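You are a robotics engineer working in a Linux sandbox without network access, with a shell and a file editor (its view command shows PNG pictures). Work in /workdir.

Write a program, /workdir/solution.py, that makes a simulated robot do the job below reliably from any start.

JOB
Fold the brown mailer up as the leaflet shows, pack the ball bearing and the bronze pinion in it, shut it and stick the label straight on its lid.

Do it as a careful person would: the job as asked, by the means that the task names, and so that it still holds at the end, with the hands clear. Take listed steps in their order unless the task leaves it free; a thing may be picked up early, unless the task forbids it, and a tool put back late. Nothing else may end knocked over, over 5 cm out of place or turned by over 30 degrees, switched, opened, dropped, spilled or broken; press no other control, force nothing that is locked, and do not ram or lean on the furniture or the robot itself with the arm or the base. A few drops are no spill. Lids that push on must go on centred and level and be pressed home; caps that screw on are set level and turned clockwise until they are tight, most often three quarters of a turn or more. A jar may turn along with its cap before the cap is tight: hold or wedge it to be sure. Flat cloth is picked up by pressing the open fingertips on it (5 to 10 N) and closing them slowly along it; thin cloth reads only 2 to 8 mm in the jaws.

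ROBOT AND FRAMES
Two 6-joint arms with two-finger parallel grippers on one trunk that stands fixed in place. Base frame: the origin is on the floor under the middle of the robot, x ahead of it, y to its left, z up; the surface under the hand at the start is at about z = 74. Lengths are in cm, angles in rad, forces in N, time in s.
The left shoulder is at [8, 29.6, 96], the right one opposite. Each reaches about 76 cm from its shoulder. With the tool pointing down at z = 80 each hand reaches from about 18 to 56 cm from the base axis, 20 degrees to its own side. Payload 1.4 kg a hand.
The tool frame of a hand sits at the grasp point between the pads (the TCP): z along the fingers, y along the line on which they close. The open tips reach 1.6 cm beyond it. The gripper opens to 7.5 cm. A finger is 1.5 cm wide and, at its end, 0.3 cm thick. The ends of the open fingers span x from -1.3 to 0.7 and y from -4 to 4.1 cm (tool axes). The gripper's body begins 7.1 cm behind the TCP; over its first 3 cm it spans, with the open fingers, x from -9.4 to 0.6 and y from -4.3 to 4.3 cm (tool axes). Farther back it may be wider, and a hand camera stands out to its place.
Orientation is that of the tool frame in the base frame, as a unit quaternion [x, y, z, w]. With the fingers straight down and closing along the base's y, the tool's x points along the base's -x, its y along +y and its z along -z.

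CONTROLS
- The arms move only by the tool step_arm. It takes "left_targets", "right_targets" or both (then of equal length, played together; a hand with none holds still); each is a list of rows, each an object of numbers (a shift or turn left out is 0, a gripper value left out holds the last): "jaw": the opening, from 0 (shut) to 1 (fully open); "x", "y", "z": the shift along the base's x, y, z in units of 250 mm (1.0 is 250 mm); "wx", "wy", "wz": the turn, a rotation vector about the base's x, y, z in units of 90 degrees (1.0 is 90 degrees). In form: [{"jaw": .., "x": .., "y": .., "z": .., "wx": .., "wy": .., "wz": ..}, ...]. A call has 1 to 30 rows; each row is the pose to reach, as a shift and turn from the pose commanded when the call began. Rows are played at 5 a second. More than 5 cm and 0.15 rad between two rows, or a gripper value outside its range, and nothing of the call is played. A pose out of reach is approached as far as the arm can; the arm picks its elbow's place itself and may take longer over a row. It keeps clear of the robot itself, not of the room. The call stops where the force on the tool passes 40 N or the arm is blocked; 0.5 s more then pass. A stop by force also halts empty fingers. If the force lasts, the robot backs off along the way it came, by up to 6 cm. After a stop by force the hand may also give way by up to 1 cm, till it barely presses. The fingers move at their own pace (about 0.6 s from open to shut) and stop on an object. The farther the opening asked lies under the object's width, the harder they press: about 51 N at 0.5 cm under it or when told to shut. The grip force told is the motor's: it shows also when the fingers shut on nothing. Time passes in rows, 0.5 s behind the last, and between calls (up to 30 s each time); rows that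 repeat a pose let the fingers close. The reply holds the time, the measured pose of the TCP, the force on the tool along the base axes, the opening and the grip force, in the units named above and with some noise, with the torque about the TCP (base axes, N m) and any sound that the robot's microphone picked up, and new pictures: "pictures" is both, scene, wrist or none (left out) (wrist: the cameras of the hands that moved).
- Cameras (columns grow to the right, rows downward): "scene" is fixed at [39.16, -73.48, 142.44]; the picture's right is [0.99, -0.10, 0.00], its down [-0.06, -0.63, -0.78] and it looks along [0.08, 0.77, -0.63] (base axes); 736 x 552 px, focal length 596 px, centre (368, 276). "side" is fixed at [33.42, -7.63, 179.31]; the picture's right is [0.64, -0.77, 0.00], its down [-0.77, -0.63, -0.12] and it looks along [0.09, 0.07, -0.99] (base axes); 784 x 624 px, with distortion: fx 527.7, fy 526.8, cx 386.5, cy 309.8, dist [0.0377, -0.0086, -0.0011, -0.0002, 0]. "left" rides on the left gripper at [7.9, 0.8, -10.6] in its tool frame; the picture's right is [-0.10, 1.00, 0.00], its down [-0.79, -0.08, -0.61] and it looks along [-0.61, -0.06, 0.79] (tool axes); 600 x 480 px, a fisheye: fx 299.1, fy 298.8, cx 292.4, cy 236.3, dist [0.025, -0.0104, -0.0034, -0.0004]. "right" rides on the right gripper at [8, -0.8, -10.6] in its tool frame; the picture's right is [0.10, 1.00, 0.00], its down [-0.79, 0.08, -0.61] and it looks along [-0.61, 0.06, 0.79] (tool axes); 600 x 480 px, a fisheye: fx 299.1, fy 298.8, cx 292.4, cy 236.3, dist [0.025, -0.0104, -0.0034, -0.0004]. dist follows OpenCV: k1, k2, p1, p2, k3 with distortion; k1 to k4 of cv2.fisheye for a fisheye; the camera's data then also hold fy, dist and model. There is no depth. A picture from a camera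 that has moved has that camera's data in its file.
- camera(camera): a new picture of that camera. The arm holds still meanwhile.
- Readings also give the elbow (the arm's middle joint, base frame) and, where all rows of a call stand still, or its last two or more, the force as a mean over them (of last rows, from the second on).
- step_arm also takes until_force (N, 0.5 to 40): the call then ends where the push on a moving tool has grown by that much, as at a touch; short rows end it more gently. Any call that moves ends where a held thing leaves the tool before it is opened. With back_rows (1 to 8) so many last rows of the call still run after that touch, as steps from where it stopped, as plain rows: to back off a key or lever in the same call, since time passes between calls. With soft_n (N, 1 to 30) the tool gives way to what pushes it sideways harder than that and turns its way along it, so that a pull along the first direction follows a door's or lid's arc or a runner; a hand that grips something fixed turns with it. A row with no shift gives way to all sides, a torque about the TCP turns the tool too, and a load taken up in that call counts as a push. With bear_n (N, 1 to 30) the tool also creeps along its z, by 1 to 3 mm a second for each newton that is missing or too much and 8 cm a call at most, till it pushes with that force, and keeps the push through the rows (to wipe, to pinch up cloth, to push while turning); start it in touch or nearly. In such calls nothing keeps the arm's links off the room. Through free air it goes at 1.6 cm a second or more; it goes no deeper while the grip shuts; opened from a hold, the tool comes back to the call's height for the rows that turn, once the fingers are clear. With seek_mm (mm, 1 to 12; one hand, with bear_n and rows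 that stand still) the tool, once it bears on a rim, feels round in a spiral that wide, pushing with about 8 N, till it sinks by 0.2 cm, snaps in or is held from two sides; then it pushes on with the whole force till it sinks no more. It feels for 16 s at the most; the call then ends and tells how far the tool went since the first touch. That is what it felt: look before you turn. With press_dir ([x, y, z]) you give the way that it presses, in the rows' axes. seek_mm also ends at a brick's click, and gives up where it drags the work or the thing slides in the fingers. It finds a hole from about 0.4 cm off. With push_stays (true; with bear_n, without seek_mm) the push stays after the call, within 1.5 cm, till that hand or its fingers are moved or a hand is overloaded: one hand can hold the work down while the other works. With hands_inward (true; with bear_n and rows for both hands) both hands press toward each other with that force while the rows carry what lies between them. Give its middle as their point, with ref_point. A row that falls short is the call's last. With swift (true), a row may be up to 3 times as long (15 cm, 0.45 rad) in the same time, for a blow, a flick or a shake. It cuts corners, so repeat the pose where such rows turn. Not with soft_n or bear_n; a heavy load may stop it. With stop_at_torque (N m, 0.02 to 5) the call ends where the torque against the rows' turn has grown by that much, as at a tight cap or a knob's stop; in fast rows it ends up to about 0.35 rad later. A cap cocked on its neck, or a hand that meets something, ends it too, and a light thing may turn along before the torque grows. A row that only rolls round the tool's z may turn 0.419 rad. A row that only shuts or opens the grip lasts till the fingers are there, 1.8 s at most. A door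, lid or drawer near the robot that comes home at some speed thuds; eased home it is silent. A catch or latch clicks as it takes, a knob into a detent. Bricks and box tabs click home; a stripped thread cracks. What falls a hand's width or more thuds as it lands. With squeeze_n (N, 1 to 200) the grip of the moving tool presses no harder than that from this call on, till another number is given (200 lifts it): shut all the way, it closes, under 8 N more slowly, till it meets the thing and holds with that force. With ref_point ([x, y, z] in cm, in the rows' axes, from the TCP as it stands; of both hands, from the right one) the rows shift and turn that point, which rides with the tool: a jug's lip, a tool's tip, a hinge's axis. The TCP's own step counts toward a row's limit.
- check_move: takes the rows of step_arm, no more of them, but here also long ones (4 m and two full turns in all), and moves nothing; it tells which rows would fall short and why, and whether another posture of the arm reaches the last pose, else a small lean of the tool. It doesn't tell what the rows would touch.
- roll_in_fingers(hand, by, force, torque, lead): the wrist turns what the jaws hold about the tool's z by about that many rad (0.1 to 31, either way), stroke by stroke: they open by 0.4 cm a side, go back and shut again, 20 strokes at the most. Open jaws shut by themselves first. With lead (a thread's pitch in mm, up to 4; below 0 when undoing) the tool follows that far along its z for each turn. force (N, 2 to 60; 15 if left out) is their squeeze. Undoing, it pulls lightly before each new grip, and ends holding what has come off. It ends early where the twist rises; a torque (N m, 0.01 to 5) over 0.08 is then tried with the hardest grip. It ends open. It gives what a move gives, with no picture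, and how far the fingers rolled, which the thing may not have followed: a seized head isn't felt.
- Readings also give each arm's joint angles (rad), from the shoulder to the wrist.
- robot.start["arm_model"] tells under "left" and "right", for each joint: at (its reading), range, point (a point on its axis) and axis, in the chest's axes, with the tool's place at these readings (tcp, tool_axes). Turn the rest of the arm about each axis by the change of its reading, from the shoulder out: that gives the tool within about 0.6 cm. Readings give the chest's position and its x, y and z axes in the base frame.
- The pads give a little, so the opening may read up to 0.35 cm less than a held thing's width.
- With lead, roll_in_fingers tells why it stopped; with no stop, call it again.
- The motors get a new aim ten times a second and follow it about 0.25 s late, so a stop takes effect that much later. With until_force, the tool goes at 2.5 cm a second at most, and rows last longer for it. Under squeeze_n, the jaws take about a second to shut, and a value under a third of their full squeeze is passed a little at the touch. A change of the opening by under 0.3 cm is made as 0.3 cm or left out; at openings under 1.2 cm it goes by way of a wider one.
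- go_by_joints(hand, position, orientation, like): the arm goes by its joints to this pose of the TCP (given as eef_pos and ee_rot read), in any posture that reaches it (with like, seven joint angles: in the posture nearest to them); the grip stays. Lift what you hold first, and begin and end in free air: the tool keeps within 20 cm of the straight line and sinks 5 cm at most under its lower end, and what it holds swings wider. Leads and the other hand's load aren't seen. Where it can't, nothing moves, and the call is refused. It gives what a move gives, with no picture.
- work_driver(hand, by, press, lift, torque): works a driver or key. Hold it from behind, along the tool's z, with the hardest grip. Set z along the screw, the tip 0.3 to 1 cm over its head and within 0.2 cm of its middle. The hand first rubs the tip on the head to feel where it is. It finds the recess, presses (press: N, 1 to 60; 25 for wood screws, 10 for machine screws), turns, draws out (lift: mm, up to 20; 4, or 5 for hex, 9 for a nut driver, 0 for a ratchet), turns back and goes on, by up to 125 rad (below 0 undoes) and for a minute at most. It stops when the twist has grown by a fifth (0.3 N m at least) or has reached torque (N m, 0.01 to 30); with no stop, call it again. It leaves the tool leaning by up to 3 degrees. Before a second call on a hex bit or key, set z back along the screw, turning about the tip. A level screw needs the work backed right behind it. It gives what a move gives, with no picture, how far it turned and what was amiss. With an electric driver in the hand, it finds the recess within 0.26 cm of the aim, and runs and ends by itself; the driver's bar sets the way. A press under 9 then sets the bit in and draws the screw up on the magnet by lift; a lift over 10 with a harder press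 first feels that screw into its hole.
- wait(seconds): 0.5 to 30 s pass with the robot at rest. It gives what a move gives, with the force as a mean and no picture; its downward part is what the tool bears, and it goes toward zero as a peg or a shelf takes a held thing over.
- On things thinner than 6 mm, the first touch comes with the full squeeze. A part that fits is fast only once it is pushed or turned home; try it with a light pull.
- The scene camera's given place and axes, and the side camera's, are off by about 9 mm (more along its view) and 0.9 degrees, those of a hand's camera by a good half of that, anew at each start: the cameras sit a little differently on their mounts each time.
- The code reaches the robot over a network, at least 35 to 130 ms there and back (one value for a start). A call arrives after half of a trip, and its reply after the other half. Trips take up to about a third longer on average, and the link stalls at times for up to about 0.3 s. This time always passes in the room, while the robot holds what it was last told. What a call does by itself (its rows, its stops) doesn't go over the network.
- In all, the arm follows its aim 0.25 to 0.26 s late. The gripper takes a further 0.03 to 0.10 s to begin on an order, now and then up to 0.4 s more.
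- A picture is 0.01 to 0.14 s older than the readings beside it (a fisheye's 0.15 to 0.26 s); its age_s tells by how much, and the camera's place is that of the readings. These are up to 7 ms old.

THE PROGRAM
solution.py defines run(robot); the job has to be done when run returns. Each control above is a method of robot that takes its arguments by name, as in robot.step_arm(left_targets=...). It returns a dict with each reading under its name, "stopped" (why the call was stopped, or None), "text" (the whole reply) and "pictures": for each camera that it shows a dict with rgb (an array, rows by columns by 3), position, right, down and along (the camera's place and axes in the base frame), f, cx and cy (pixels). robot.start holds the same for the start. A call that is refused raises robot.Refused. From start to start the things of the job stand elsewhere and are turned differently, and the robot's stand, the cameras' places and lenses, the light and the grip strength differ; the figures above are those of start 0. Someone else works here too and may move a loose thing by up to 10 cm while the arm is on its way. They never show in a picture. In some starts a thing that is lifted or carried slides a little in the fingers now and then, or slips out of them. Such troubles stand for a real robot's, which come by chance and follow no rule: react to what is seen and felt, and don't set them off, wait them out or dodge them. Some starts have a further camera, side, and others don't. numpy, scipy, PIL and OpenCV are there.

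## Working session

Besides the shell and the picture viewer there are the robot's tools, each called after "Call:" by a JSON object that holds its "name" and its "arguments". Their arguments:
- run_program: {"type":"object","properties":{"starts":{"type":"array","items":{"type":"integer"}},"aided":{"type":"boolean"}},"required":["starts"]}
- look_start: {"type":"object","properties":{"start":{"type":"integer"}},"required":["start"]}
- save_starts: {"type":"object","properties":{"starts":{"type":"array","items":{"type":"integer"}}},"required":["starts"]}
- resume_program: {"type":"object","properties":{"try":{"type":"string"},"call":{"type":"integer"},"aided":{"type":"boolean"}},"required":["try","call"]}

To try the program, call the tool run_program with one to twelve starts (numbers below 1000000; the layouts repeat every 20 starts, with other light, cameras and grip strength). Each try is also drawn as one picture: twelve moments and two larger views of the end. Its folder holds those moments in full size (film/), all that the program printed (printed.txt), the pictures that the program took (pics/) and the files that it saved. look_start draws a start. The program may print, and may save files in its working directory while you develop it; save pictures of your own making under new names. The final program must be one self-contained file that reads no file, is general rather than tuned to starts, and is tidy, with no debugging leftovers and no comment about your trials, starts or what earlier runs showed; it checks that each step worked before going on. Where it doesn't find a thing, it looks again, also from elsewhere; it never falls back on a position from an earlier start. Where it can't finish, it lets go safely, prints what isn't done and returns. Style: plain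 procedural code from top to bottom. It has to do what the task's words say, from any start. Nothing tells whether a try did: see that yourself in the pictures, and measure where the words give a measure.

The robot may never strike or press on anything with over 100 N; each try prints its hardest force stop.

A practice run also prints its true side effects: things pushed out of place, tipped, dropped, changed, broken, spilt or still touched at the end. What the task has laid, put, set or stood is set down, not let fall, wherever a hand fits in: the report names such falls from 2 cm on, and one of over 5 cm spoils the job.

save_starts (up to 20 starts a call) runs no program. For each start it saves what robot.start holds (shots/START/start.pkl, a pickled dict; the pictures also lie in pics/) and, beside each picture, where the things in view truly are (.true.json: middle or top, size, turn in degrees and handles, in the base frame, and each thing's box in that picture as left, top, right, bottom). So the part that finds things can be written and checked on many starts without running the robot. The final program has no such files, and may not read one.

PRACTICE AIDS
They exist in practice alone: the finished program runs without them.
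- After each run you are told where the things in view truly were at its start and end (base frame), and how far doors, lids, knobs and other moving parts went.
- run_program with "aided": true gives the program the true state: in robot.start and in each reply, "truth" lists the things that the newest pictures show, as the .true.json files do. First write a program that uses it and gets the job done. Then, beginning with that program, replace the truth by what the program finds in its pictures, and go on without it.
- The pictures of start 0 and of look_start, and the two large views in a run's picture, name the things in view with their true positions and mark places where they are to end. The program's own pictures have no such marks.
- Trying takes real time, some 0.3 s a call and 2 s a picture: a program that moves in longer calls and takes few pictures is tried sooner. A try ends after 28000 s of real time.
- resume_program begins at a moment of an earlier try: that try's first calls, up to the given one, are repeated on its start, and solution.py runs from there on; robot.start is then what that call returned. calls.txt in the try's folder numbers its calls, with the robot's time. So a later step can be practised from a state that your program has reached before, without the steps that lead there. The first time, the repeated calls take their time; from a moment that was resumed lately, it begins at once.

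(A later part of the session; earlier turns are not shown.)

Call:
{"name": "run_program", "arguments": {"starts": [50002,51104,52207,53309,54410,55512,56615,57718]}}

```text
start 50002: the program ran to its end; ended at 662 s after 445 calls; force stops 0; side effects: none; picture: runs/100_start50002/film.png
truly, at the start (base frame, cm): brown mailer middle [43.0, -0.7, 74.1], turned -83.0 degrees; ball bearing middle [45.4, 35.4, 76.0], turned -93.0 degrees; brown mailer inside top [43.4, -0.7, 74.3], turned -83.0 degrees; bronze pinion middle [55.4, 34.9, 76.0], turned -93.0 degrees; label middle [47.3, -33.3, 81.5], turned -70.0 degrees; brown mailer right front ear middle [35.6, -13.3, 74.1], turned to -0.0 degrees (shut 90.0, open 0.0); brown mailer front wall middle [34.1, -1.8, 74.1], turned to 0.0 degrees (shut 90.0, open 0.0); brown mailer right outer wall middle [44.4, -13.0, 74.1], turned to -0.0 degrees (shut 90.0, open 0.0); brown mailer left front ear middle [32.9, 9.8, 74.1], turned to -0.0 degrees (shut 90.0, open 0.0); brown mailer right wall top middle [44.8, -16.4, 74.1], turned to 0.0 degrees (shut 90.0, open 0.0); brown mailer right inner wall middle [45.2, -19.7, 74.1], turned to 0.0 degrees (shut 90.0, open 0.0); brown mailer left outer wall middle [41.5, 11.6, 74.1], turned to -0.0 degrees (shut 90.0, open 0.0); brown mailer right back ear middle [53.1, -11.2, 74.1], turned to 0.0 degrees (shut 90.0, open 0.0); brown mailer back wall middle [51.9, 0.3, 74.1], turned to -0.0 degrees (shut 90.0, open 0.0); brown mailer left wall top middle [41.1, 15.0, 74.1], turned to 0.0 degrees (shut 90.0, open 0.0); parts board middle [50.4, 35.2, 74.6], turned -93.0 degrees
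truly, at the end (base frame, cm): brown mailer middle [43.3, 0.6, 74.1], turned -77.0 degrees; brown mailer inside top [43.6, 0.7, 74.3], turned -77.0 degrees; label middle [43.5, -1.5, 80.2], turned -77.0 degrees; brown mailer right wall top middle [45.4, -8.1, 80.3], turned to 90.1 degrees (shut 90.0, open 0.0); brown mailer right front ear middle [42.1, -8.9, 77.1], turned to 89.5 degrees (shut 90.0, open 0.0); brown mailer right outer wall middle [45.4, -8.5, 77.2], turned to 89.5 degrees (shut 90.0, open 0.0); brown mailer right lid wing middle [45.2, -7.3, 77.8], turned to 92.0 degrees (shut 90.0, open 0.0); brown mailer right inner wall middle [45.3, -7.8, 77.2], turned to 89.2 degrees (shut 90.0, open 0.0); label feeder middle [51.5, -31.8, 77.7], turned -70.0 degrees; brown mailer lid middle [43.3, 0.6, 80.0], turned to 91.1 degrees (shut 90.0, open 0.0); brown mailer front wall middle [37.5, -0.8, 77.2], turned to 89.2 degrees (shut 90.0, open 0.0); brown mailer tuck flap middle [37.8, -0.7, 77.1], turned to 88.5 degrees (shut 90.0, open 0.0); parts board middle [50.4, 35.2, 74.6], turned -93.0 degrees; brown mailer left wall top middle [41.2, 9.4, 80.2], turned to 93.1 degrees (shut 90.0, open 0.0); brown mailer left outer wall middle [41.1, 9.7, 77.2], turned to 89.6 degrees (shut 90.0, open 0.0); brown mailer back wall middle [48.9, 2.0, 77.2], turned to 91.2 degrees (shut 90.0, open 0.0)
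truly, parts that move: brown mailer right front ear turns from 90 (shut) to 0 (open) degrees: -0 at the start, -78.6 to 163.2 on the way, 89.5 at the end; brown mailer front wall turns from 90 (shut) to 0 (open) degrees: 0 at the start, 0 to 161.4 on the way, 89.2 at the end; brown mailer right outer wall turns from 90 (shut) to 0 (open) degrees: -0 at the start, -0.1 to 90.4 on the way, 89.5 at the end; brown mailer left front ear turns from 90 (shut) to 0 (open) degrees: -0 at the start, -78.6 to 162.3 on the way, 89.5 at the end; brown mailer right wall top turns from 90 (shut) to 0 (open) degrees: 0 at the start, -0.2 to 98.6 on the way, 90.1 at the end; brown mailer right inner wall turns from 90 (shut) to 0 (open) degrees: 0 at the start, 0 to 106.4 on the way, 89.2 at the end; brown mailer left outer wall turns from 90 (shut) to 0 (open) degrees: -0 at the start, -0 to 90.4 on the way, 89.6 at the end; brown mailer right back ear turns from 90 (shut) to 0 (open) degrees: 0 at the start, -28 to 168.6 on the way, 89.5 at the end

start 51104: the program ran to its end; ended at 687 s after 461 calls; force stops 0; side effects: none; picture: runs/100_start51104/film.png
truly, at the start (base frame, cm): brown mailer middle [43.9, 2.4, 74.1], turned -102.0 degrees; ball bearing middle [44.1, 35.2, 76.0], turned -93.0 degrees; brown mailer inside top [44.3, 2.4, 74.3], turned -102.0 degrees; bronze pinion middle [54.1, 34.7, 76.0], turned -93.0 degrees; label middle [47.6, -32.0, 81.5], turned -91.0 degrees; brown mailer left front ear middle [37.7, 15.6, 74.1], turned to -0.0 degrees (shut 90.0, open 0.0); brown mailer left inner wall middle [47.8, 21.2, 74.1], turned to 0.0 degrees (shut 90.0, open 0.0); brown mailer left wall top middle [47.1, 17.9, 74.1],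 turned to 0.0 degrees (shut 90.0, open 0.0); brown mailer left outer wall middle [46.4, 14.6, 74.1], turned to -0.0 degrees (shut 90.0, open 0.0); brown mailer right front ear middle [33.0, -7.2, 74.1], turned to -0.0 degrees (shut 90.0, open 0.0); brown mailer front wall middle [35.2, 4.2, 74.1], turned to 0.0 degrees (shut 90.0, open 0.0); parts board middle [49.1, 34.9, 74.6], turned -93.0 degrees; brown mailer right wall top middle [40.8, -13.0, 74.1], turned to 0.0 degrees (shut 90.0, open 0.0); brown mailer right outer wall middle [41.4, -9.7, 74.1], turned to -0.0 degrees (shut 90.0, open 0.0); brown mailer right inner wall middle [40.1, -16.3, 74.1], turned to 0.0 degrees (shut 90.0, open 0.0); brown mailer left back ear middle [54.9, 12.0, 74.1], turned to 0.0 degrees (shut 90.0, open 0.0)
truly, at the end (base frame, cm): label middle [41.6, 1.7, 80.2], turned -89.0 degrees; brown mailer right wall top middle [41.9, -5.2, 80.3], turned to 89.5 degrees (shut 90.0, open 0.0); brown mailer right outer wall middle [42.0, -5.5, 77.2], turned to 89.5 degrees (shut 90.0, open 0.0); brown mailer right lid wing middle [42.0, -4.3, 77.8], turned to 92.3 degrees (shut 90.0, open 0.0); brown mailer right inner wall middle [41.9, -4.8, 77.3], turned to 89.8 degrees (shut 90.0, open 0.0); brown mailer left wall top middle [41.7, 12.9, 80.2], turned to 91.7 degrees (shut 90.0, open 0.0); brown mailer lid middle [41.8, 3.8, 80.0], turned to 91.1 degrees (shut 90.0, open 0.0); brown mailer front wall middle [35.9, 3.7, 77.2], turned to 89.2 degrees (shut 90.0, open 0.0); brown mailer tuck flap middle [36.2, 3.7, 77.1], turned to 88.5 degrees (shut 90.0, open 0.0); parts board middle [49.1, 35.0, 74.6], turned -92.0 degrees; brown mailer left outer wall middle [41.7, 13.2, 77.2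], turned to 89.6 degrees (shut 90.0, open 0.0); brown mailer left inner wall middle [41.7, 12.5, 77.2], turned to 87.7 degrees (shut 90.0, open 0.0); brown mailer left lid wing middle [41.7, 11.9, 77.8], turned to 92.4 degrees (shut 90.0, open 0.0); label feeder middle [52.1, -32.1, 77.7], turned -91.0 degrees; brown mailer back wall middle [47.6, 3.9, 77.2], turned to 91.2 degrees (shut 90.0, open 0.0)
truly, parts that move: brown mailer left front ear turns from 90 (shut) to 0 (open) degrees: -0 at the start, -78.9 to 163.7 on the way, 89.5 at the end; brown mailer left inner wall turns from 90 (shut) to 0 (open) degrees: 0 at the start, 0 to 108.3 on the way, 87.7 at the end; brown mailer left wall top turns from 90 (shut) to 0 (open) degrees: 0 at the start, 0 to 98 on the way, 91.7 at the end; brown mailer left outer wall turns from 90 (shut) to 0 (open) degrees: -0 at the start, -0 to 90.4 on the way, 89.6 at the end; brown mailer right front ear turns from 90 (shut) to 0 (open) degrees: -0 at the start, -78.9 to 162.1 on the way, 89.5 at the end; brown mailer front wall turns from 90 (shut) to 0 (open) degrees: 0 at the start, 0 to 161.5 on the way, 89.2 at the end; brown mailer right wall top turns from 90 (shut) to 0 (open) degrees: 0 at the start, -0.2 to 99.4 on the way, 89.5 at the end; brown mailer right outer wall turns from 90 (shut) to 0 (open) degrees: -0 at the start, -0.2 to 90.4 on the way, 89.5 at the end

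start 52207: the program ran to its end; ended at 651 s after 447 calls; force stops 0; side effects: none; picture: runs/100_start52207/film.png
truly, at the start (base frame, cm): brown mailer middle [44.5, 2.5, 74.1], turned -85.0 degrees; ball bearing middle [45.0, 35.5, 76.0], turned -90.0 degrees; brown mailer inside top [44.9, 2.6, 74.3], turned -85.0 degrees; bronze pinion middle [55.0, 35.5, 76.0], turned -90.0 degrees; label middle [50.0, -26.7, 81.5], turned -120.0 degrees; brown mailer right front ear middle [36.8, -9.8, 74.1], turned to -0.0 degrees (shut 90.0, open 0.0); brown mailer front wall middle [35.6, 1.7, 74.1], turned to 0.0 degrees (shut 90.0, open 0.0); brown mailer right outer wall middle [45.7, -9.8, 74.1], turned to -0.0 degrees (shut 90.0, open 0.0); brown mailer right wall top middle [46.0, -13.2, 74.1], turned to 0.0 degrees (shut 90.0, open 0.0); brown mailer left front ear middle [34.6, 13.3, 74.1], turned to -0.0 degrees (shut 90.0, open 0.0); brown mailer right inner wall middle [46.3, -16.5, 74.1], turned to 0.0 degrees (shut 90.0, open 0.0); brown mailer left outer wall middle [43.3, 14.9, 74.1], turned to -0.0 degrees (shut 90.0, open 0.0); brown mailer right back ear middle [54.4, -8.2, 74.1], turned to 0.0 degrees (shut 90.0, open 0.0); brown mailer back wall middle [53.4, 3.4, 74.1], turned to -0.0 degrees (shut 90.0, open 0.0); brown mailer left wall top middle [43.0, 18.3, 74.1], turned to 0.0 degrees (shut 90.0, open 0.0); brown mailer left inner wall middle [42.7, 21.6, 74.1], turned to 0.0 degrees (shut 90.0, open 0.0)
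truly, at the end (base frame, cm): label middle [40.7, 1.2, 80.2], turned -90.0 degrees; brown mailer right wall top middle [41.3, -5.7, 80.3], turned to 83.5 degrees (shut 90.0, open 0.0); brown mailer right outer wall middle [41.3, -6.0, 77.2], turned to 89.6 degrees (shut 90.0, open 0.0); brown mailer right inner wall middle [41.3, -5.3, 77.3], turned to 95.8 degrees (shut 90.0, open 0.0); brown mailer right lid wing middle [41.3, -4.8, 77.8], turned to 92.5 degrees (shut 90.0, open 0.0); brown mailer left wall top middle [41.3, 12.4, 80.2], turned to 93.7 degrees (shut 90.0, open 0.0); brown mailer lid middle [41.3, 3.3, 80.0], turned to 91.1 degrees (shut 90.0, open 0.0); brown mailer front wall middle [35.3, 3.3, 77.2], turned to 89.2 degrees (shut 90.0, open 0.0); brown mailer tuck flap middle [35.6, 3.3, 77.1], turned to 88.5 degrees (shut 90.0, open 0.0); brown mailer left outer wall middle [41.3, 12.7, 77.2], turned to 89.6 degrees (shut 90.0, open 0.0); parts board middle [50.0, 35.5, 74.6], turned -90.0 degrees; brown mailer left lid wing middle [41.3, 11.4, 77.8], turned to 92.2 degrees (shut 90.0, open 0.0); brown mailer left inner wall middle [41.3, 12.0, 77.2], turned to 85.6 degrees (shut 90.0, open 0.0); label feeder middle [53.9, -29.0, 77.7], turned -120.0 degrees; brown mailer back wall middle [47.1, 3.3, 77.2], turned to 91.2 degrees (shut 90.0, open 0.0)
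truly, parts that move: brown mailer right front ear turns from 90 (shut) to 0 (open) degrees: -0 at the start, -78.6 to 162.2 on the way, 89.5 at the end; brown mailer front wall turns from 90 (shut) to 0 (open) degrees: 0 at the start, 0 to 161.4 on the way, 89.2 at the end; brown mailer right outer wall turns from 90 (shut) to 0 (open) degrees: -0 at the start, -0.2 to 90.4 on the way, 89.6 at the end; brown mailer right wall top turns from 90 (shut) to 0 (open) degrees: 0 at the start, -0.2 to 99.4 on the way, 83.5 at the end; brown mailer left front ear turns from 90 (shut) to 0 (open) degrees: -0 at the start, -78.6 to 162.1 on the way, 89.5 at the end; brown mailer right inner wall turns from 90 (shut) to 0 (open) degrees: 0 at the start, 0 to 109.5 on the way, 95.8 at the end; brown mailer left outer wall turns from 90 (shut) to 0 (open) degrees: -0 at the start, -0 to 90.3 on the way, 89.6 at the end; brown mailer right back ear turns from 90 (shut) to 0 (open) degrees: 0 at the start, -27.5 to 166.2 on the way, 89.5 at the end

start 53309: the program ran to its end; ended at 660 s after 454 calls; force stops 0; side effects: none; picture: runs/100_start53309/film.png
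truly, at the start (base frame, cm): brown mailer middle [44.9, 4.4, 74.1], turned -109.0 degrees; ball bearing middle [45.2, 34.8, 76.0], turned -74.0 degrees; brown mailer inside top [45.3, 4.3, 74.3], turned -109.0 degrees; bronze pinion middle [54.8, 37.6, 76.0], turned -74.0 degrees; label middle [49.3, -34.4, 81.5], turned -78.0 degrees; brown mailer right front ear middle [32.8, -3.7, 74.1], turned to -0.0 degrees (shut 90.0, open 0.0); brown mailer right wall top middle [39.7, -10.5, 74.1], turned to 0.0 degrees (shut 90.0, open 0.0); brown mailer right inner wall middle [38.6, -13.7, 74.1], turned to 0.0 degrees (shut 90.0, open 0.0); brown mailer right outer wall middle [40.9, -7.3, 74.1], turned to -0.0 degrees (shut 90.0, open 0.0); brown mailer front wall middle [36.5, 7.3, 74.1], turned to 0.0 degrees (shut 90.0, open 0.0); brown mailer right back ear middle [49.4, -9.5, 74.1], turned to 0.0 degrees (shut 90.0, open 0.0); brown mailer back wall middle [53.4, 1.5, 74.1], turned to -0.0 degrees (shut 90.0, open 0.0); brown mailer right lid wing middle [58.3, -11.3, 74.1], turned to 0.0 degrees (shut 90.0, open 0.0); brown mailer left front ear middle [40.4, 18.3, 74.1], turned to -0.0 degrees (shut 90.0, open 0.0); brown mailer left outer wall middle [49.0, 16.1, 74.1], turned to -0.0 degrees (shut 90.0, open 0.0); brown mailer lid middle [61.7, -1.4, 74.1], turned to -0.0 degrees (shut 90.0, open 0.0)
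truly, at the end (base frame, cm): brown mailer middle [42.3, 1.0, 74.1], turned -77.0 degrees; brown mailer inside top [42.7, 1.1, 74.3], turned -77.0 degrees; label middle [42.3, -1.4, 80.2], turned -76.0 degrees; brown mailer right wall top middle [44.3, -7.8, 80.3], turned to 89.5 degrees (shut 90.0, open 0.0); brown mailer right front ear middle [41.0, -8.5, 77.1], turned to 89.5 degrees (shut 90.0, open 0.0); brown mailer right outer wall middle [44.3, -8.1, 77.2], turned to 89.5 degrees (shut 90.0, open 0.0); brown mailer right lid wing middle [44.1, -6.9, 77.8], turned to 92.0 degrees (shut 90.0, open 0.0); brown mailer right inner wall middle [44.2, -7.4, 77.3], turned to 89.8 degrees (shut 90.0, open 0.0); label feeder middle [53.7, -33.5, 77.7], turned -78.0 degrees; brown mailer lid middle [42.3, 1.0, 80.0], turned to 91.1 degrees (shut 90.0, open 0.0); brown mailer front wall middle [36.5, -0.3, 77.2], turned to 89.2 degrees (shut 90.0, open 0.0); brown mailer tuck flap middle [36.8, -0.2, 77.1], turned to 88.5 degrees (shut 90.0, open 0.0); brown mailer left wall top middle [40.3, 9.8, 80.2], turned to 93.1 degrees (shut 90.0, open 0.0); parts board middle [50.1, 36.0, 74.6], turned -73.0 degrees; brown mailer back wall middle [48.0, 2.3, 77.2], turned to 91.2 degrees (shut 90.0, open 0.0); brown mailer left outer wall middle [40.2, 10.1, 77.2], turned to 89.6 degrees (shut 90.0, open 0.0)
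truly, parts that move: brown mailer right front ear turns from 90 (shut) to 0 (open) degrees: -0 at the start, -78.2 to 162.3 on the way, 89.5 at the end; brown mailer right wall top turns from 90 (shut) to 0 (open) degrees: 0 at the start, -0.2 to 98.5 on the way, 89.5 at the end; brown mailer right inner wall turns from 90 (shut) to 0 (open) degrees: 0 at the start, 0 to 108 on the way, 89.8 at the end; brown mailer right outer wall turns from 90 (shut) to 0 (open) degrees: -0 at the start, -0.3 to 90.4 on the way, 89.5 at the end; brown mailer front wall turns from 90 (shut) to 0 (open) degrees: 0 at the start, 0 to 161.3 on the way, 89.2 at the end; brown mailer right back ear turns from 90 (shut) to 0 (open) degrees: 0 at the start, -30.8 to 165.4 on the way, 89.5 at the end; brown mailer back wall turns from 90 (shut) to 0 (open) degrees: -0 at the start, -0 to 150.4 on the way, 91.2 at the end; brown mailer right lid wing turns from 90 (shut) to 0 (open) degrees: 0 at the start, -0.2 to 172 on the way, 92 at the end

start 54410: the program ran to its end; ended at 740 s after 471 calls; force stops 0; side effects: none; picture: runs/100_start54410/film.png
truly, at the start (base frame, cm): brown mailer middle [45.2, 6.3, 74.1], turned -105.0 degrees; ball bearing middle [45.4, 36.3, 76.0], turned -98.0 degrees; brown mailer inside top [45.6, 6.2, 74.3], turned -105.0 degrees; bronze pinion middle [55.3, 34.9, 76.0], turned -98.0 degrees; label middle [47.5, -30.3, 81.5], turned -60.0 degrees; brown mailer right front ear middle [33.7, -2.7, 74.1], turned to -0.0 degrees (shut 90.0, open 0.0); brown mailer right wall top middle [41.1, -9.0, 74.1], turned to 0.0 degrees (shut 90.0, open 0.0); brown mailer right outer wall middle [42.0, -5.7, 74.1], turned to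 -0.0 degrees (shut 90.0, open 0.0); brown mailer right inner wall middle [40.3, -12.2, 74.1], turned to 0.0 degrees (shut 90.0, open 0.0); brown mailer front wall middle [36.5, 8.5, 74.1], turned to 0.0 degrees (shut 90.0, open 0.0); brown mailer left front ear middle [39.6, 19.7, 74.1], turned to -0.0 degrees (shut 90.0, open 0.0); brown mailer left outer wall middle [48.3, 18.2, 74.1], turned to -0.0 degrees (shut 90.0, open 0.0); brown mailer left wall top middle [49.2, 21.5, 74.1], turned to 0.0 degrees (shut 90.0, open 0.0); brown mailer left inner wall middle [50.1, 24.7, 74.1], turned to 0.0 degrees (shut 90.0, open 0.0); brown mailer right back ear middle [50.7, -7.2, 74.1], turned to 0.0 degrees (shut 90.0, open 0.0); parts board middle [50.3, 35.6, 74.6], turned -98.0 degrees
truly, at the end (base frame, cm): brown mailer middle [41.6, 0.4, 74.1], turned -77.0 degrees; brown mailer inside top [42.0, 0.5, 74.3], turned -77.0 degrees; label middle [41.7, -1.9, 80.2], turned -76.0 degrees; brown mailer right wall top middle [43.6, -8.4, 80.3], turned to 89.2 degrees (shut 90.0, open 0.0); brown mailer right front ear middle [40.4, -9.1, 77.1], turned to 89.5 degrees (shut 90.0, open 0.0); brown mailer right outer wall middle [43.7, -8.7, 77.2], turned to 89.5 degrees (shut 90.0, open 0.0); brown mailer right lid wing middle [43.4, -7.5, 77.8], turned to 91.6 degrees (shut 90.0, open 0.0); brown mailer right inner wall middle [43.5, -8.0, 77.3], turned to 90.1 degrees (shut 90.0, open 0.0); label feeder middle [51.3, -28.0, 77.7], turned -60.0 degrees; brown mailer lid middle [41.6, 0.4, 80.0], turned to 91.1 degrees (shut 90.0, open 0.0); brown mailer front wall middle [35.8, -0.9, 77.2], turned to 89.2 degrees (shut 90.0, open 0.0); brown mailer tuck flap middle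 [36.1, -0.8, 77.1], turned to 88.5 degrees (shut 90.0, open 0.0); brown mailer left wall top middle [39.6, 9.2, 80.2], turned to 92.8 degrees (shut 90.0, open 0.0); parts board middle [50.3, 35.6, 74.6], turned -97.0 degrees; brown mailer left outer wall middle [39.5, 9.6, 77.2], turned to 89.6 degrees (shut 90.0, open 0.0); brown mailer back wall middle [47.3, 1.7, 77.2], turned to 91.2 degrees (shut 90.0, open 0.0)
truly, parts that move: brown mailer right front ear turns from 90 (shut) to 0 (open) degrees: -0 at the start, -78.3 to 162.1 on the way, 89.5 at the end; brown mailer right wall top turns from 90 (shut) to 0 (open) degrees: 0 at the start, -0.3 to 98.9 on the way, 89.2 at the end; brown mailer right outer wall turns from 90 (shut) to 0 (open) degrees: -0 at the start, -0.1 to 90.4 on the way, 89.5 at the end; brown mailer right inner wall turns from 90 (shut) to 0 (open) degrees: 0 at the start, 0 to 109.2 on the way, 90.1 at the end; brown mailer front wall turns from 90 (shut) to 0 (open) degrees: 0 at the start, 0 to 161.3 on the way, 89.2 at the end; brown mailer left front ear turns from 90 (shut) to 0 (open) degrees: -0 at the start, -78.3 to 164 on the way, 89.5 at the end; brown mailer left outer wall turns from 90 (shut) to 0 (open) degrees: -0 at the start, -0.3 to 90.4 on the way, 89.6 at the end; brown mailer left wall top turns from 90 (shut) to 0 (open) degrees: 0 at the start, 0 to 97.3 on the way, 92.8 at the end
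Could not fold the back wall: the back did not stay folded.

start 55512: the program ran to its end; ended at 677 s after 442 calls; force stops 0; side effects: none; picture: runs/100_start55512/film.png
truly, at the start (base frame, cm): brown mailer middle [44.1, 4.8, 74.1], turned -115.0 degrees; ball bearing middle [46.0, 33.1, 76.0], turned -92.0 degrees; brown mailer inside top [44.5, 4.7, 74.3], turned -115.0 degrees; bronze pinion middle [56.0, 32.7, 76.0], turned -92.0 degrees; label middle [46.0, -28.9, 81.5], turned -110.0 degrees; brown mailer right front ear middle [31.2, -1.9, 74.1], turned to -0.0 degrees (shut 90.0, open 0.0); brown mailer right inner wall middle [36.0, -12.5, 74.1], turned to 0.0 degrees (shut 90.0, open 0.0); brown mailer right wall top middle [37.4, -9.5, 74.1], turned to 0.0 degrees (shut 90.0, open 0.0); brown mailer right outer wall middle [38.8, -6.4, 74.1], turned to -0.0 degrees (shut 90.0, open 0.0); brown mailer left front ear middle [41.1, 19.1, 74.1], turned to -0.0 degrees (shut 90.0, open 0.0); brown mailer front wall middle [36.0, 8.6, 74.1], turned to 0.0 degrees (shut 90.0, open 0.0); brown mailer left outer wall middle [49.4, 16.1, 74.1], turned to -0.0 degrees (shut 90.0, open 0.0); brown mailer left wall top middle [50.8, 19.1, 74.1], turned to 0.0 degrees (shut 90.0, open 0.0); brown mailer right back ear middle [47.2, -9.4, 74.1], turned to 0.0 degrees (shut 90.0, open 0.0); brown mailer left inner wall middle [52.2, 22.1, 74.1], turned to 0.0 degrees (shut 90.0, open 0.0); parts board middle [51.0, 32.9, 74.6], turned -92.0 degrees
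truly, at the end (base frame, cm): label middle [41.5, 1.1, 80.2], turned -89.0 degrees; brown mailer right wall top middle [42.0, -5.6, 80.2], turned to 90.6 degrees (shut 90.0, open 0.0); brown mailer right outer wall middle [42.0, -6.0, 77.2], turned to 89.6 degrees (shut 90.0, open 0.0); brown mailer right lid wing middle [42.0, -4.7, 77.8], turned to 91.8 degrees (shut 90.0, open 0.0); brown mailer right inner wall middle [42.0, -5.2, 77.2], turned to 88.7 degrees (shut 90.0, open 0.0); brown mailer left wall top middle [41.8, 12.4, 80.2], turned to 91.3 degrees (shut 90.0, open 0.0); brown mailer lid middle [41.9, 3.4, 80.0], turned to 91.1 degrees (shut 90.0, open 0.0); brown mailer front wall middle [36.0, 3.3, 77.2], turned to 89.2 degrees (shut 90.0, open 0.0); label feeder middle [50.3, -30.4, 77.7], turned -110.0 degrees; brown mailer tuck flap middle [36.3, 3.3, 77.1], turned to 88.5 degrees (shut 90.0, open 0.0); brown mailer left outer wall middle [41.8, 12.8, 77.2], turned to 89.6 degrees (shut 90.0, open 0.0); parts board middle [51.0, 32.9, 74.6], turned -92.0 degrees; brown mailer left lid wing middle [41.8, 11.5, 77.8], turned to 91.8 degrees (shut 90.0, open 0.0); brown mailer left inner wall middle [41.8, 12.0, 77.2], turned to 88.0 degrees (shut 90.0, open 0.0); brown mailer back wall middle [47.7, 3.5, 77.2], turned to 91.2 degrees (shut 90.0, open 0.0)
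truly, parts that move: brown mailer right front ear turns from 90 (shut) to 0 (open) degrees: -0 at the start, -76.7 to 162.9 on the way, 89.5 at the end; brown mailer right inner wall turns from 90 (shut) to 0 (open) degrees: 0 at the start, 0 to 106.2 on the way, 88.7 at the end; brown mailer right wall top turns from 90 (shut) to 0 (open) degrees: 0 at the start, -0.2 to 99 on the way, 90.6 at the end; brown mailer right outer wall turns from 90 (shut) to 0 (open) degrees: -0 at the start, -0.2 to 90.3 on the way, 89.6 at the end; brown mailer left front ear turns from 90 (shut) to 0 (open) degrees: -0 at the start, -76.7 to 163 on the way, 89.5 at the end; brown mailer front wall turns from 90 (shut) to 0 (open) degrees: 0 at the start, 0 to 160.8 on the way, 89.2 at the end; brown mailer left outer wall turns from 90 (shut) to 0 (open) degrees: -0 at the start, -0 to 90.3 on the way, 89.6 at the end; brown mailer left wall top turns from 90 (shut) to 0 (open) degrees: 0 at the start, 0 to 98.4 on the way, 91.3 at the end

start 56615: the program ran to its end; ended at 632 s after 434 calls; force stops 0; side effects: none; picture: runs/100_start56615/film.png
truly, at the start (base frame, cm): brown mailer middle [43.9, -0.9, 74.1], turned -73.0 degrees; ball bearing middle [44.1, 34.2, 76.0], turned -85.0 degrees; brown mailer inside top [44.3, -0.8, 74.3], turned -73.0 degrees; bronze pinion middle [54.1, 35.1, 76.0], turned -85.0 degrees; label middle [48.5, -31.9, 81.5], turned -89.0 degrees; label feeder middle [53.0, -31.8, 77.7], turned -89.0 degrees; parts board middle [49.1, 34.6, 74.6], turned -85.0 degrees; brown mailer right front ear middle [38.9, -14.6, 74.1], turned to -0.0 degrees (shut 90.0, open 0.0); brown mailer right inner wall middle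 [49.5, -19.2, 74.1], turned to 0.0 degrees (shut 90.0, open 0.0); brown mailer right wall top middle [48.5, -16.0, 74.1], turned to 0.0 degrees (shut 90.0, open 0.0); brown mailer left inner wall middle [38.3, 17.4, 74.1], turned to 0.0 degrees (shut 90.0, open 0.0); brown mailer right outer wall middle [47.5, -12.8, 74.1], turned to -0.0 degrees (shut 90.0, open 0.0)
truly, at the end (base frame, cm): label middle [39.0, 2.0, 80.2], turned -87.0 degrees; brown mailer right wall top middle [39.4, -5.0, 80.2], turned to 90.6 degrees (shut 90.0, open 0.0); brown mailer right outer wall middle [39.5, -5.3, 77.2], turned to 89.6 degrees (shut 90.0, open 0.0); brown mailer right lid wing middle [39.4, -4.1, 77.8], turned to 92.0 degrees (shut 90.0, open 0.0); brown mailer right inner wall middle [39.4, -4.6, 77.2], turned to 88.7 degrees (shut 90.0, open 0.0); brown mailer left wall top middle [38.6, 13.1, 80.2], turned to 93.0 degrees (shut 90.0, open 0.0); brown mailer lid middle [39.1, 4.0, 80.0], turned to 91.1 degrees (shut 90.0, open 0.0); brown mailer front wall middle [33.1, 3.8, 77.2], turned to 89.2 degrees (shut 90.0, open 0.0); brown mailer tuck flap middle [33.4, 3.8, 77.1], turned to 88.5 degrees (shut 90.0, open 0.0); brown mailer left outer wall middle [38.6, 13.4, 77.2], turned to 89.6 degrees (shut 90.0, open 0.0); brown mailer left lid wing middle [38.7, 12.2, 77.8], turned to 92.1 degrees (shut 90.0, open 0.0); brown mailer left inner wall middle [38.6, 12.7, 77.2], turned to 86.4 degrees (shut 90.0, open 0.0); parts board middle [49.1, 34.7, 74.6], turned -85.0 degrees; brown mailer back wall middle [44.9, 4.3, 77.2], turned to 91.2 degrees (shut 90.0, open 0.0); label feeder middle [53.0, -31.8, 77.7], turned -89.0 degrees
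truly, parts that move: brown mailer right front ear turns from 90 (shut) to 0 (open) degrees: -0 at the start, -78.2 to 162.2 on the way, 89.5 at the end; brown mailer right inner wall turns from 90 (shut) to 0 (open) degrees: 0 at the start, 0 to 106 on the way, 88.7 at the end; brown mailer right wall top turns from 90 (shut) to 0 (open) degrees: 0 at the start, -0.2 to 98.6 on the way, 90.6 at the end; brown mailer left inner wall turns from 90 (shut) to 0 (open) degrees: 0 at the start, 0 to 108.8 on the way, 86.4 at the end; brown mailer right outer wall turns from 90 (shut) to 0 (open) degrees: -0 at the start, -0.1 to 90.3 on the way, 89.6 at the end; brown mailer left wall top turns from 90 (shut) to 0 (open) degrees: 0 at the start, 0 to 98.1 on the way, 93 at the end; brown mailer left outer wall turns from 90 (shut) to 0 (open) degrees: -0 at the start, -0 to 90.4 on the way, 89.6 at the end; brown mailer front wall turns from 90 (shut) to 0 (open) degrees: 0 at the start, 0 to 161.3 on the way, 89.2 at the end

start 57718: the program ran to its end; ended at 666 s after 455 calls; force stops 0; side effects: none; picture: runs/100_start57718/film.png
truly, at the start (base frame, cm): brown mailer middle [43.3, 1.1, 74.1], turned -100.0 degrees; ball bearing middle [45.6, 35.0, 76.0], turned -89.0 degrees; brown mailer inside top [43.7, 1.0, 74.3], turned -100.0 degrees; bronze pinion middle [55.6, 35.1, 76.0], turned -89.0 degrees; label middle [45.2, -34.4, 81.5], turned -72.0 degrees; brown mailer right front ear middle [32.6, -8.8, 74.1], turned to -0.0 degrees (shut 90.0, open 0.0); brown mailer right outer wall middle [41.2, -11.1, 74.1], turned to -0.0 degrees (shut 90.0, open 0.0); brown mailer right wall top middle [40.6, -14.4, 74.1], turned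 to 0.0 degrees (shut 90.0, open 0.0); brown mailer right inner wall middle [40.0, -17.7, 74.1], turned to 0.0 degrees (shut 90.0, open 0.0); brown mailer left front ear middle [36.6, 14.1, 74.1], turned to -0.0 degrees (shut 90.0, open 0.0); brown mailer front wall middle [34.5, 2.6, 74.1], turned to 0.0 degrees (shut 90.0, open 0.0); brown mailer right back ear middle [50.0, -11.8, 74.1], turned to 0.0 degrees (shut 90.0, open 0.0); brown mailer left outer wall middle [45.4, 13.3, 74.1], turned to -0.0 degrees (shut 90.0, open 0.0); brown mailer left wall top middle [46.0, 16.7, 74.1], turned to 0.0 degrees (shut 90.0, open 0.0); brown mailer left inner wall middle [46.5, 20.0, 74.1], turned to 0.0 degrees (shut 90.0, open 0.0); brown mailer back wall middle [52.1, -0.4, 74.1], turned to -0.0 degrees (shut 90.0, open 0.0)
truly, at the end (base frame, cm): brown mailer middle [42.9, 0.3, 74.1], turned -78.0 degrees; brown mailer inside top [43.3, 0.4, 74.3], turned -78.0 degrees; label middle [43.1, -2.2, 80.2], turned -78.0 degrees; brown mailer right wall top middle [44.8, -8.5, 80.3], turned to 89.6 degrees (shut 90.0, open 0.0); brown mailer right front ear middle [41.5, -9.2, 77.1], turned to 89.5 degrees (shut 90.0, open 0.0); brown mailer right outer wall middle [44.9, -8.9, 77.2], turned to 89.5 degrees (shut 90.0, open 0.0); brown mailer right lid wing middle [44.6, -7.6, 77.8], turned to 92.0 degrees (shut 90.0, open 0.0); brown mailer right inner wall middle [44.7, -8.2, 77.3], turned to 89.7 degrees (shut 90.0, open 0.0); label feeder middle [49.5, -33.0, 77.7], turned -72.0 degrees; brown mailer lid middle [42.9, 0.3, 80.0], turned to 91.1 degrees (shut 90.0, open 0.0); brown mailer front wall middle [37.1, -1.0, 77.2], turned to 89.2 degrees (shut 90.0,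 open 0.0); brown mailer tuck flap middle [37.4, -0.9, 77.1], turned to 88.5 degrees (shut 90.0, open 0.0); brown mailer left wall top middle [41.0, 9.1, 80.2], turned to 93.0 degrees (shut 90.0, open 0.0); parts board middle [50.6, 35.0, 74.6], turned -90.0 degrees; brown mailer left outer wall middle [40.9, 9.4, 77.2], turned to 89.6 degrees (shut 90.0, open 0.0); brown mailer back wall middle [48.6, 1.5, 77.2], turned to 91.2 degrees (shut 90.0, open 0.0)
truly, parts that move: brown mailer right front ear turns from 90 (shut) to 0 (open) degrees: -0 at the start, -78.1 to 165.4 on the way, 89.5 at the end; brown mailer right outer wall turns from 90 (shut) to 0 (open) degrees: -0 at the start, -0.2 to 90.4 on the way, 89.5 at the end; brown mailer right wall top turns from 90 (shut) to 0 (open) degrees: 0 at the start, -0.2 to 99.3 on the way, 89.6 at the end; brown mailer right inner wall turns from 90 (shut) to 0 (open) degrees: 0 at the start, 0 to 106.5 on the way, 89.7 at the end; brown mailer left front ear turns from 90 (shut) to 0 (open) degrees: -0 at the start, -78.1 to 162.6 on the way, 89.5 at the end; brown mailer front wall turns from 90 (shut) to 0 (open) degrees: 0 at the start, 0 to 161.2 on the way, 89.2 at the end; brown mailer right back ear turns from 90 (shut) to 0 (open) degrees: 0 at the start, -29.1 to 167.6 on the way, 89.5 at the end; brown mailer left outer wall turns from 90 (shut) to 0 (open) degrees: -0 at the start, -0 to 90.4 on the way, 89.6 at the end
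```

View /workdir/runs/100_start52207/film.png

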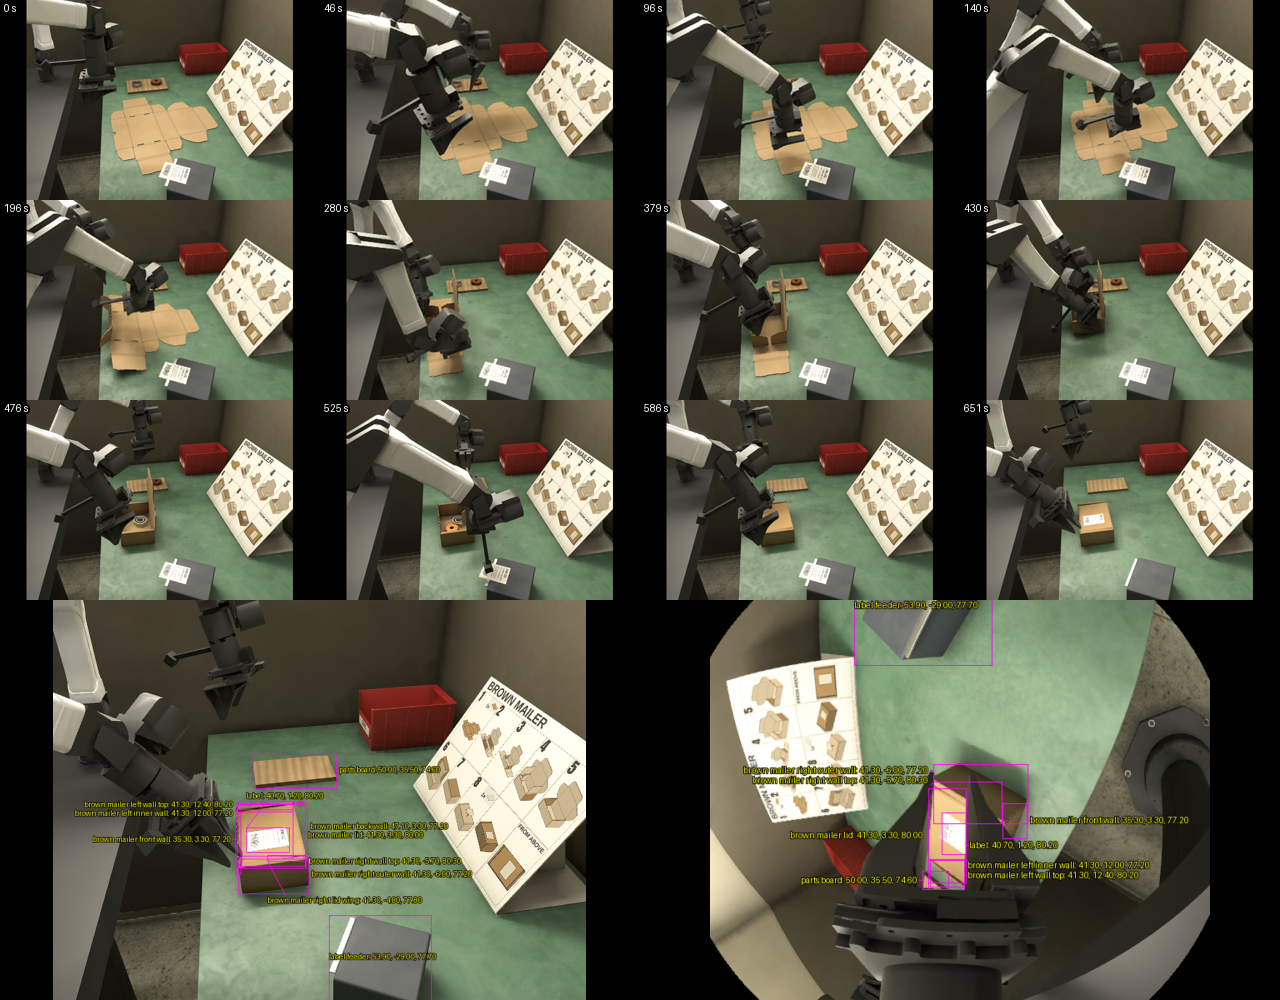

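```bash
cd /workdir; for d in runs/100_*; do echo $d; cat $d/printed.txt; ls $d | tr '\n' ' '; echo; done; ls runs/100_start52207/film; head -c 1500 runs/100_start52207/calls.txt
```

```text
runs/100_start50002
calls.txt film film.png pics printed.txt solution.py 
runs/100_start51104
calls.txt film film.png pics printed.txt solution.py 
runs/100_start52207
calls.txt film film.png pics printed.txt solution.py 
runs/100_start53309
calls.txt film film.png pics printed.txt solution.py 
runs/100_start54410
Could not fold the back wall: the back did not stay folded.
calls.txt film film.png pics printed.txt solution.py 
runs/100_start55512
calls.txt film film.png pics printed.txt solution.py 
runs/100_start56615
calls.txt film film.png pics printed.txt solution.py 
runs/100_start57718
calls.txt film film.png pics printed.txt solution.py 
00_0s.png
01_46s.png
02_96s.png
03_140s.png
04_196s.png
05_280s.png
06_379s.png
07_430s.png
08_476s.png
09_525s.png
10_586s.png
11_651s.png
1 2.2 s step_arm
2 2.3 s camera
3 2.4 s camera
4 5.0 s step_arm
5 5.0 s camera
6 6.7 s step_arm
7 6.8 s camera
8 8.3 s step_arm
9 8.4 s camera
10 9.8 s step_arm
11 9.9 s camera
12 12.1 s step_arm
13 12.2 s camera
14 14.4 s step_arm
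15 14.5 s camera
16 18.3 s step_arm
17 18.4 s camera
18 21.2 s step_arm
19 21.3 s camera
20 24.1 s step_arm
21 24.2 s camera
22 26.2 s step_arm
23 26.3 s camera
24 28.5 s step_arm
25 28.6 s camera
26 31.0 s step_arm
27 31.1 s camera
28 33.3 s step_arm
29 33.3 s camera
30 35.3 s step_arm
31 35.4 s camera
32 38.2 s step_arm
33 38.3 s camera
34 40.7 s step_arm
35 40.8 s camera
36 43.0 s step_arm
37 43.1 s camera
38 46.3 s step_arm
39 46.4 s camera
40 48.4 s step_arm
41 48.4 s camera
42 51.9 s step_arm
43 51.9 s camera
44 54.1 s step_arm
45 54.2 s camera
46 56.6 s step_arm
47 56.7 s camera
48 58.3 s step_arm
49 58.4 s camera
50 63.0 s step_arm
51 63.1 s camera
52 65.1 s step_arm
53 67.3 s step_arm
54 67.4 s camera
55 69.0 s step_arm
56 69.1 s camera
57 70.7 s step_arm
58 70.8 s camera
59 72.2 s step_arm
60 72.3 s camera
61 74.5 s step_arm
62 74.6 s camera
63 76.8 s step_arm
64 76.8 s camera
65 80.7 s step_arm
66 80.8 s camera
67 83.6 s step_arm
68 83.7 s camera
69 86.5 s step_arm
70 86.6 s camera
71 88.6 s step_arm
72 88.7 s camera
73 90.8 s step_arm
74 90.9 s camera
75 93.3 s step_arm
76 93.4 s camera
77 95.6 s step_arm
78 95.7 s camera
79 97.8 s step_arm
80 97.8 s camera
81 100.7 s step_arm
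82 100.7 s camera
83 103.1 s step_arm
84 103.2 s camera
85 1
```

```bash
cd /workdir; python3 - <<'E'
import glob
from PIL import Image
ds=sorted(glob.glob('runs/100_*'))
W,H=360,300
im=Image.new('RGB',(W*4,H*4))
for i,d in enumerate(ds):
    fs=sorted(glob.glob(d+'/film/*.png'))
    for j,f in enumerate((fs[9],fs[-1])):
        a=Image.open(f).convert('RGB'); w,h=a.size
        a=a.crop((int(w*.2),int(h*.3),int(w*.2)+360*w//736,int(h*.3)+300*w//736)).resize((W,H))
        im.paste(a,((i%2*2+j)*W,(i//2)*H))
im.save('my/ends100.png')
E
```

```text
(no output)
```

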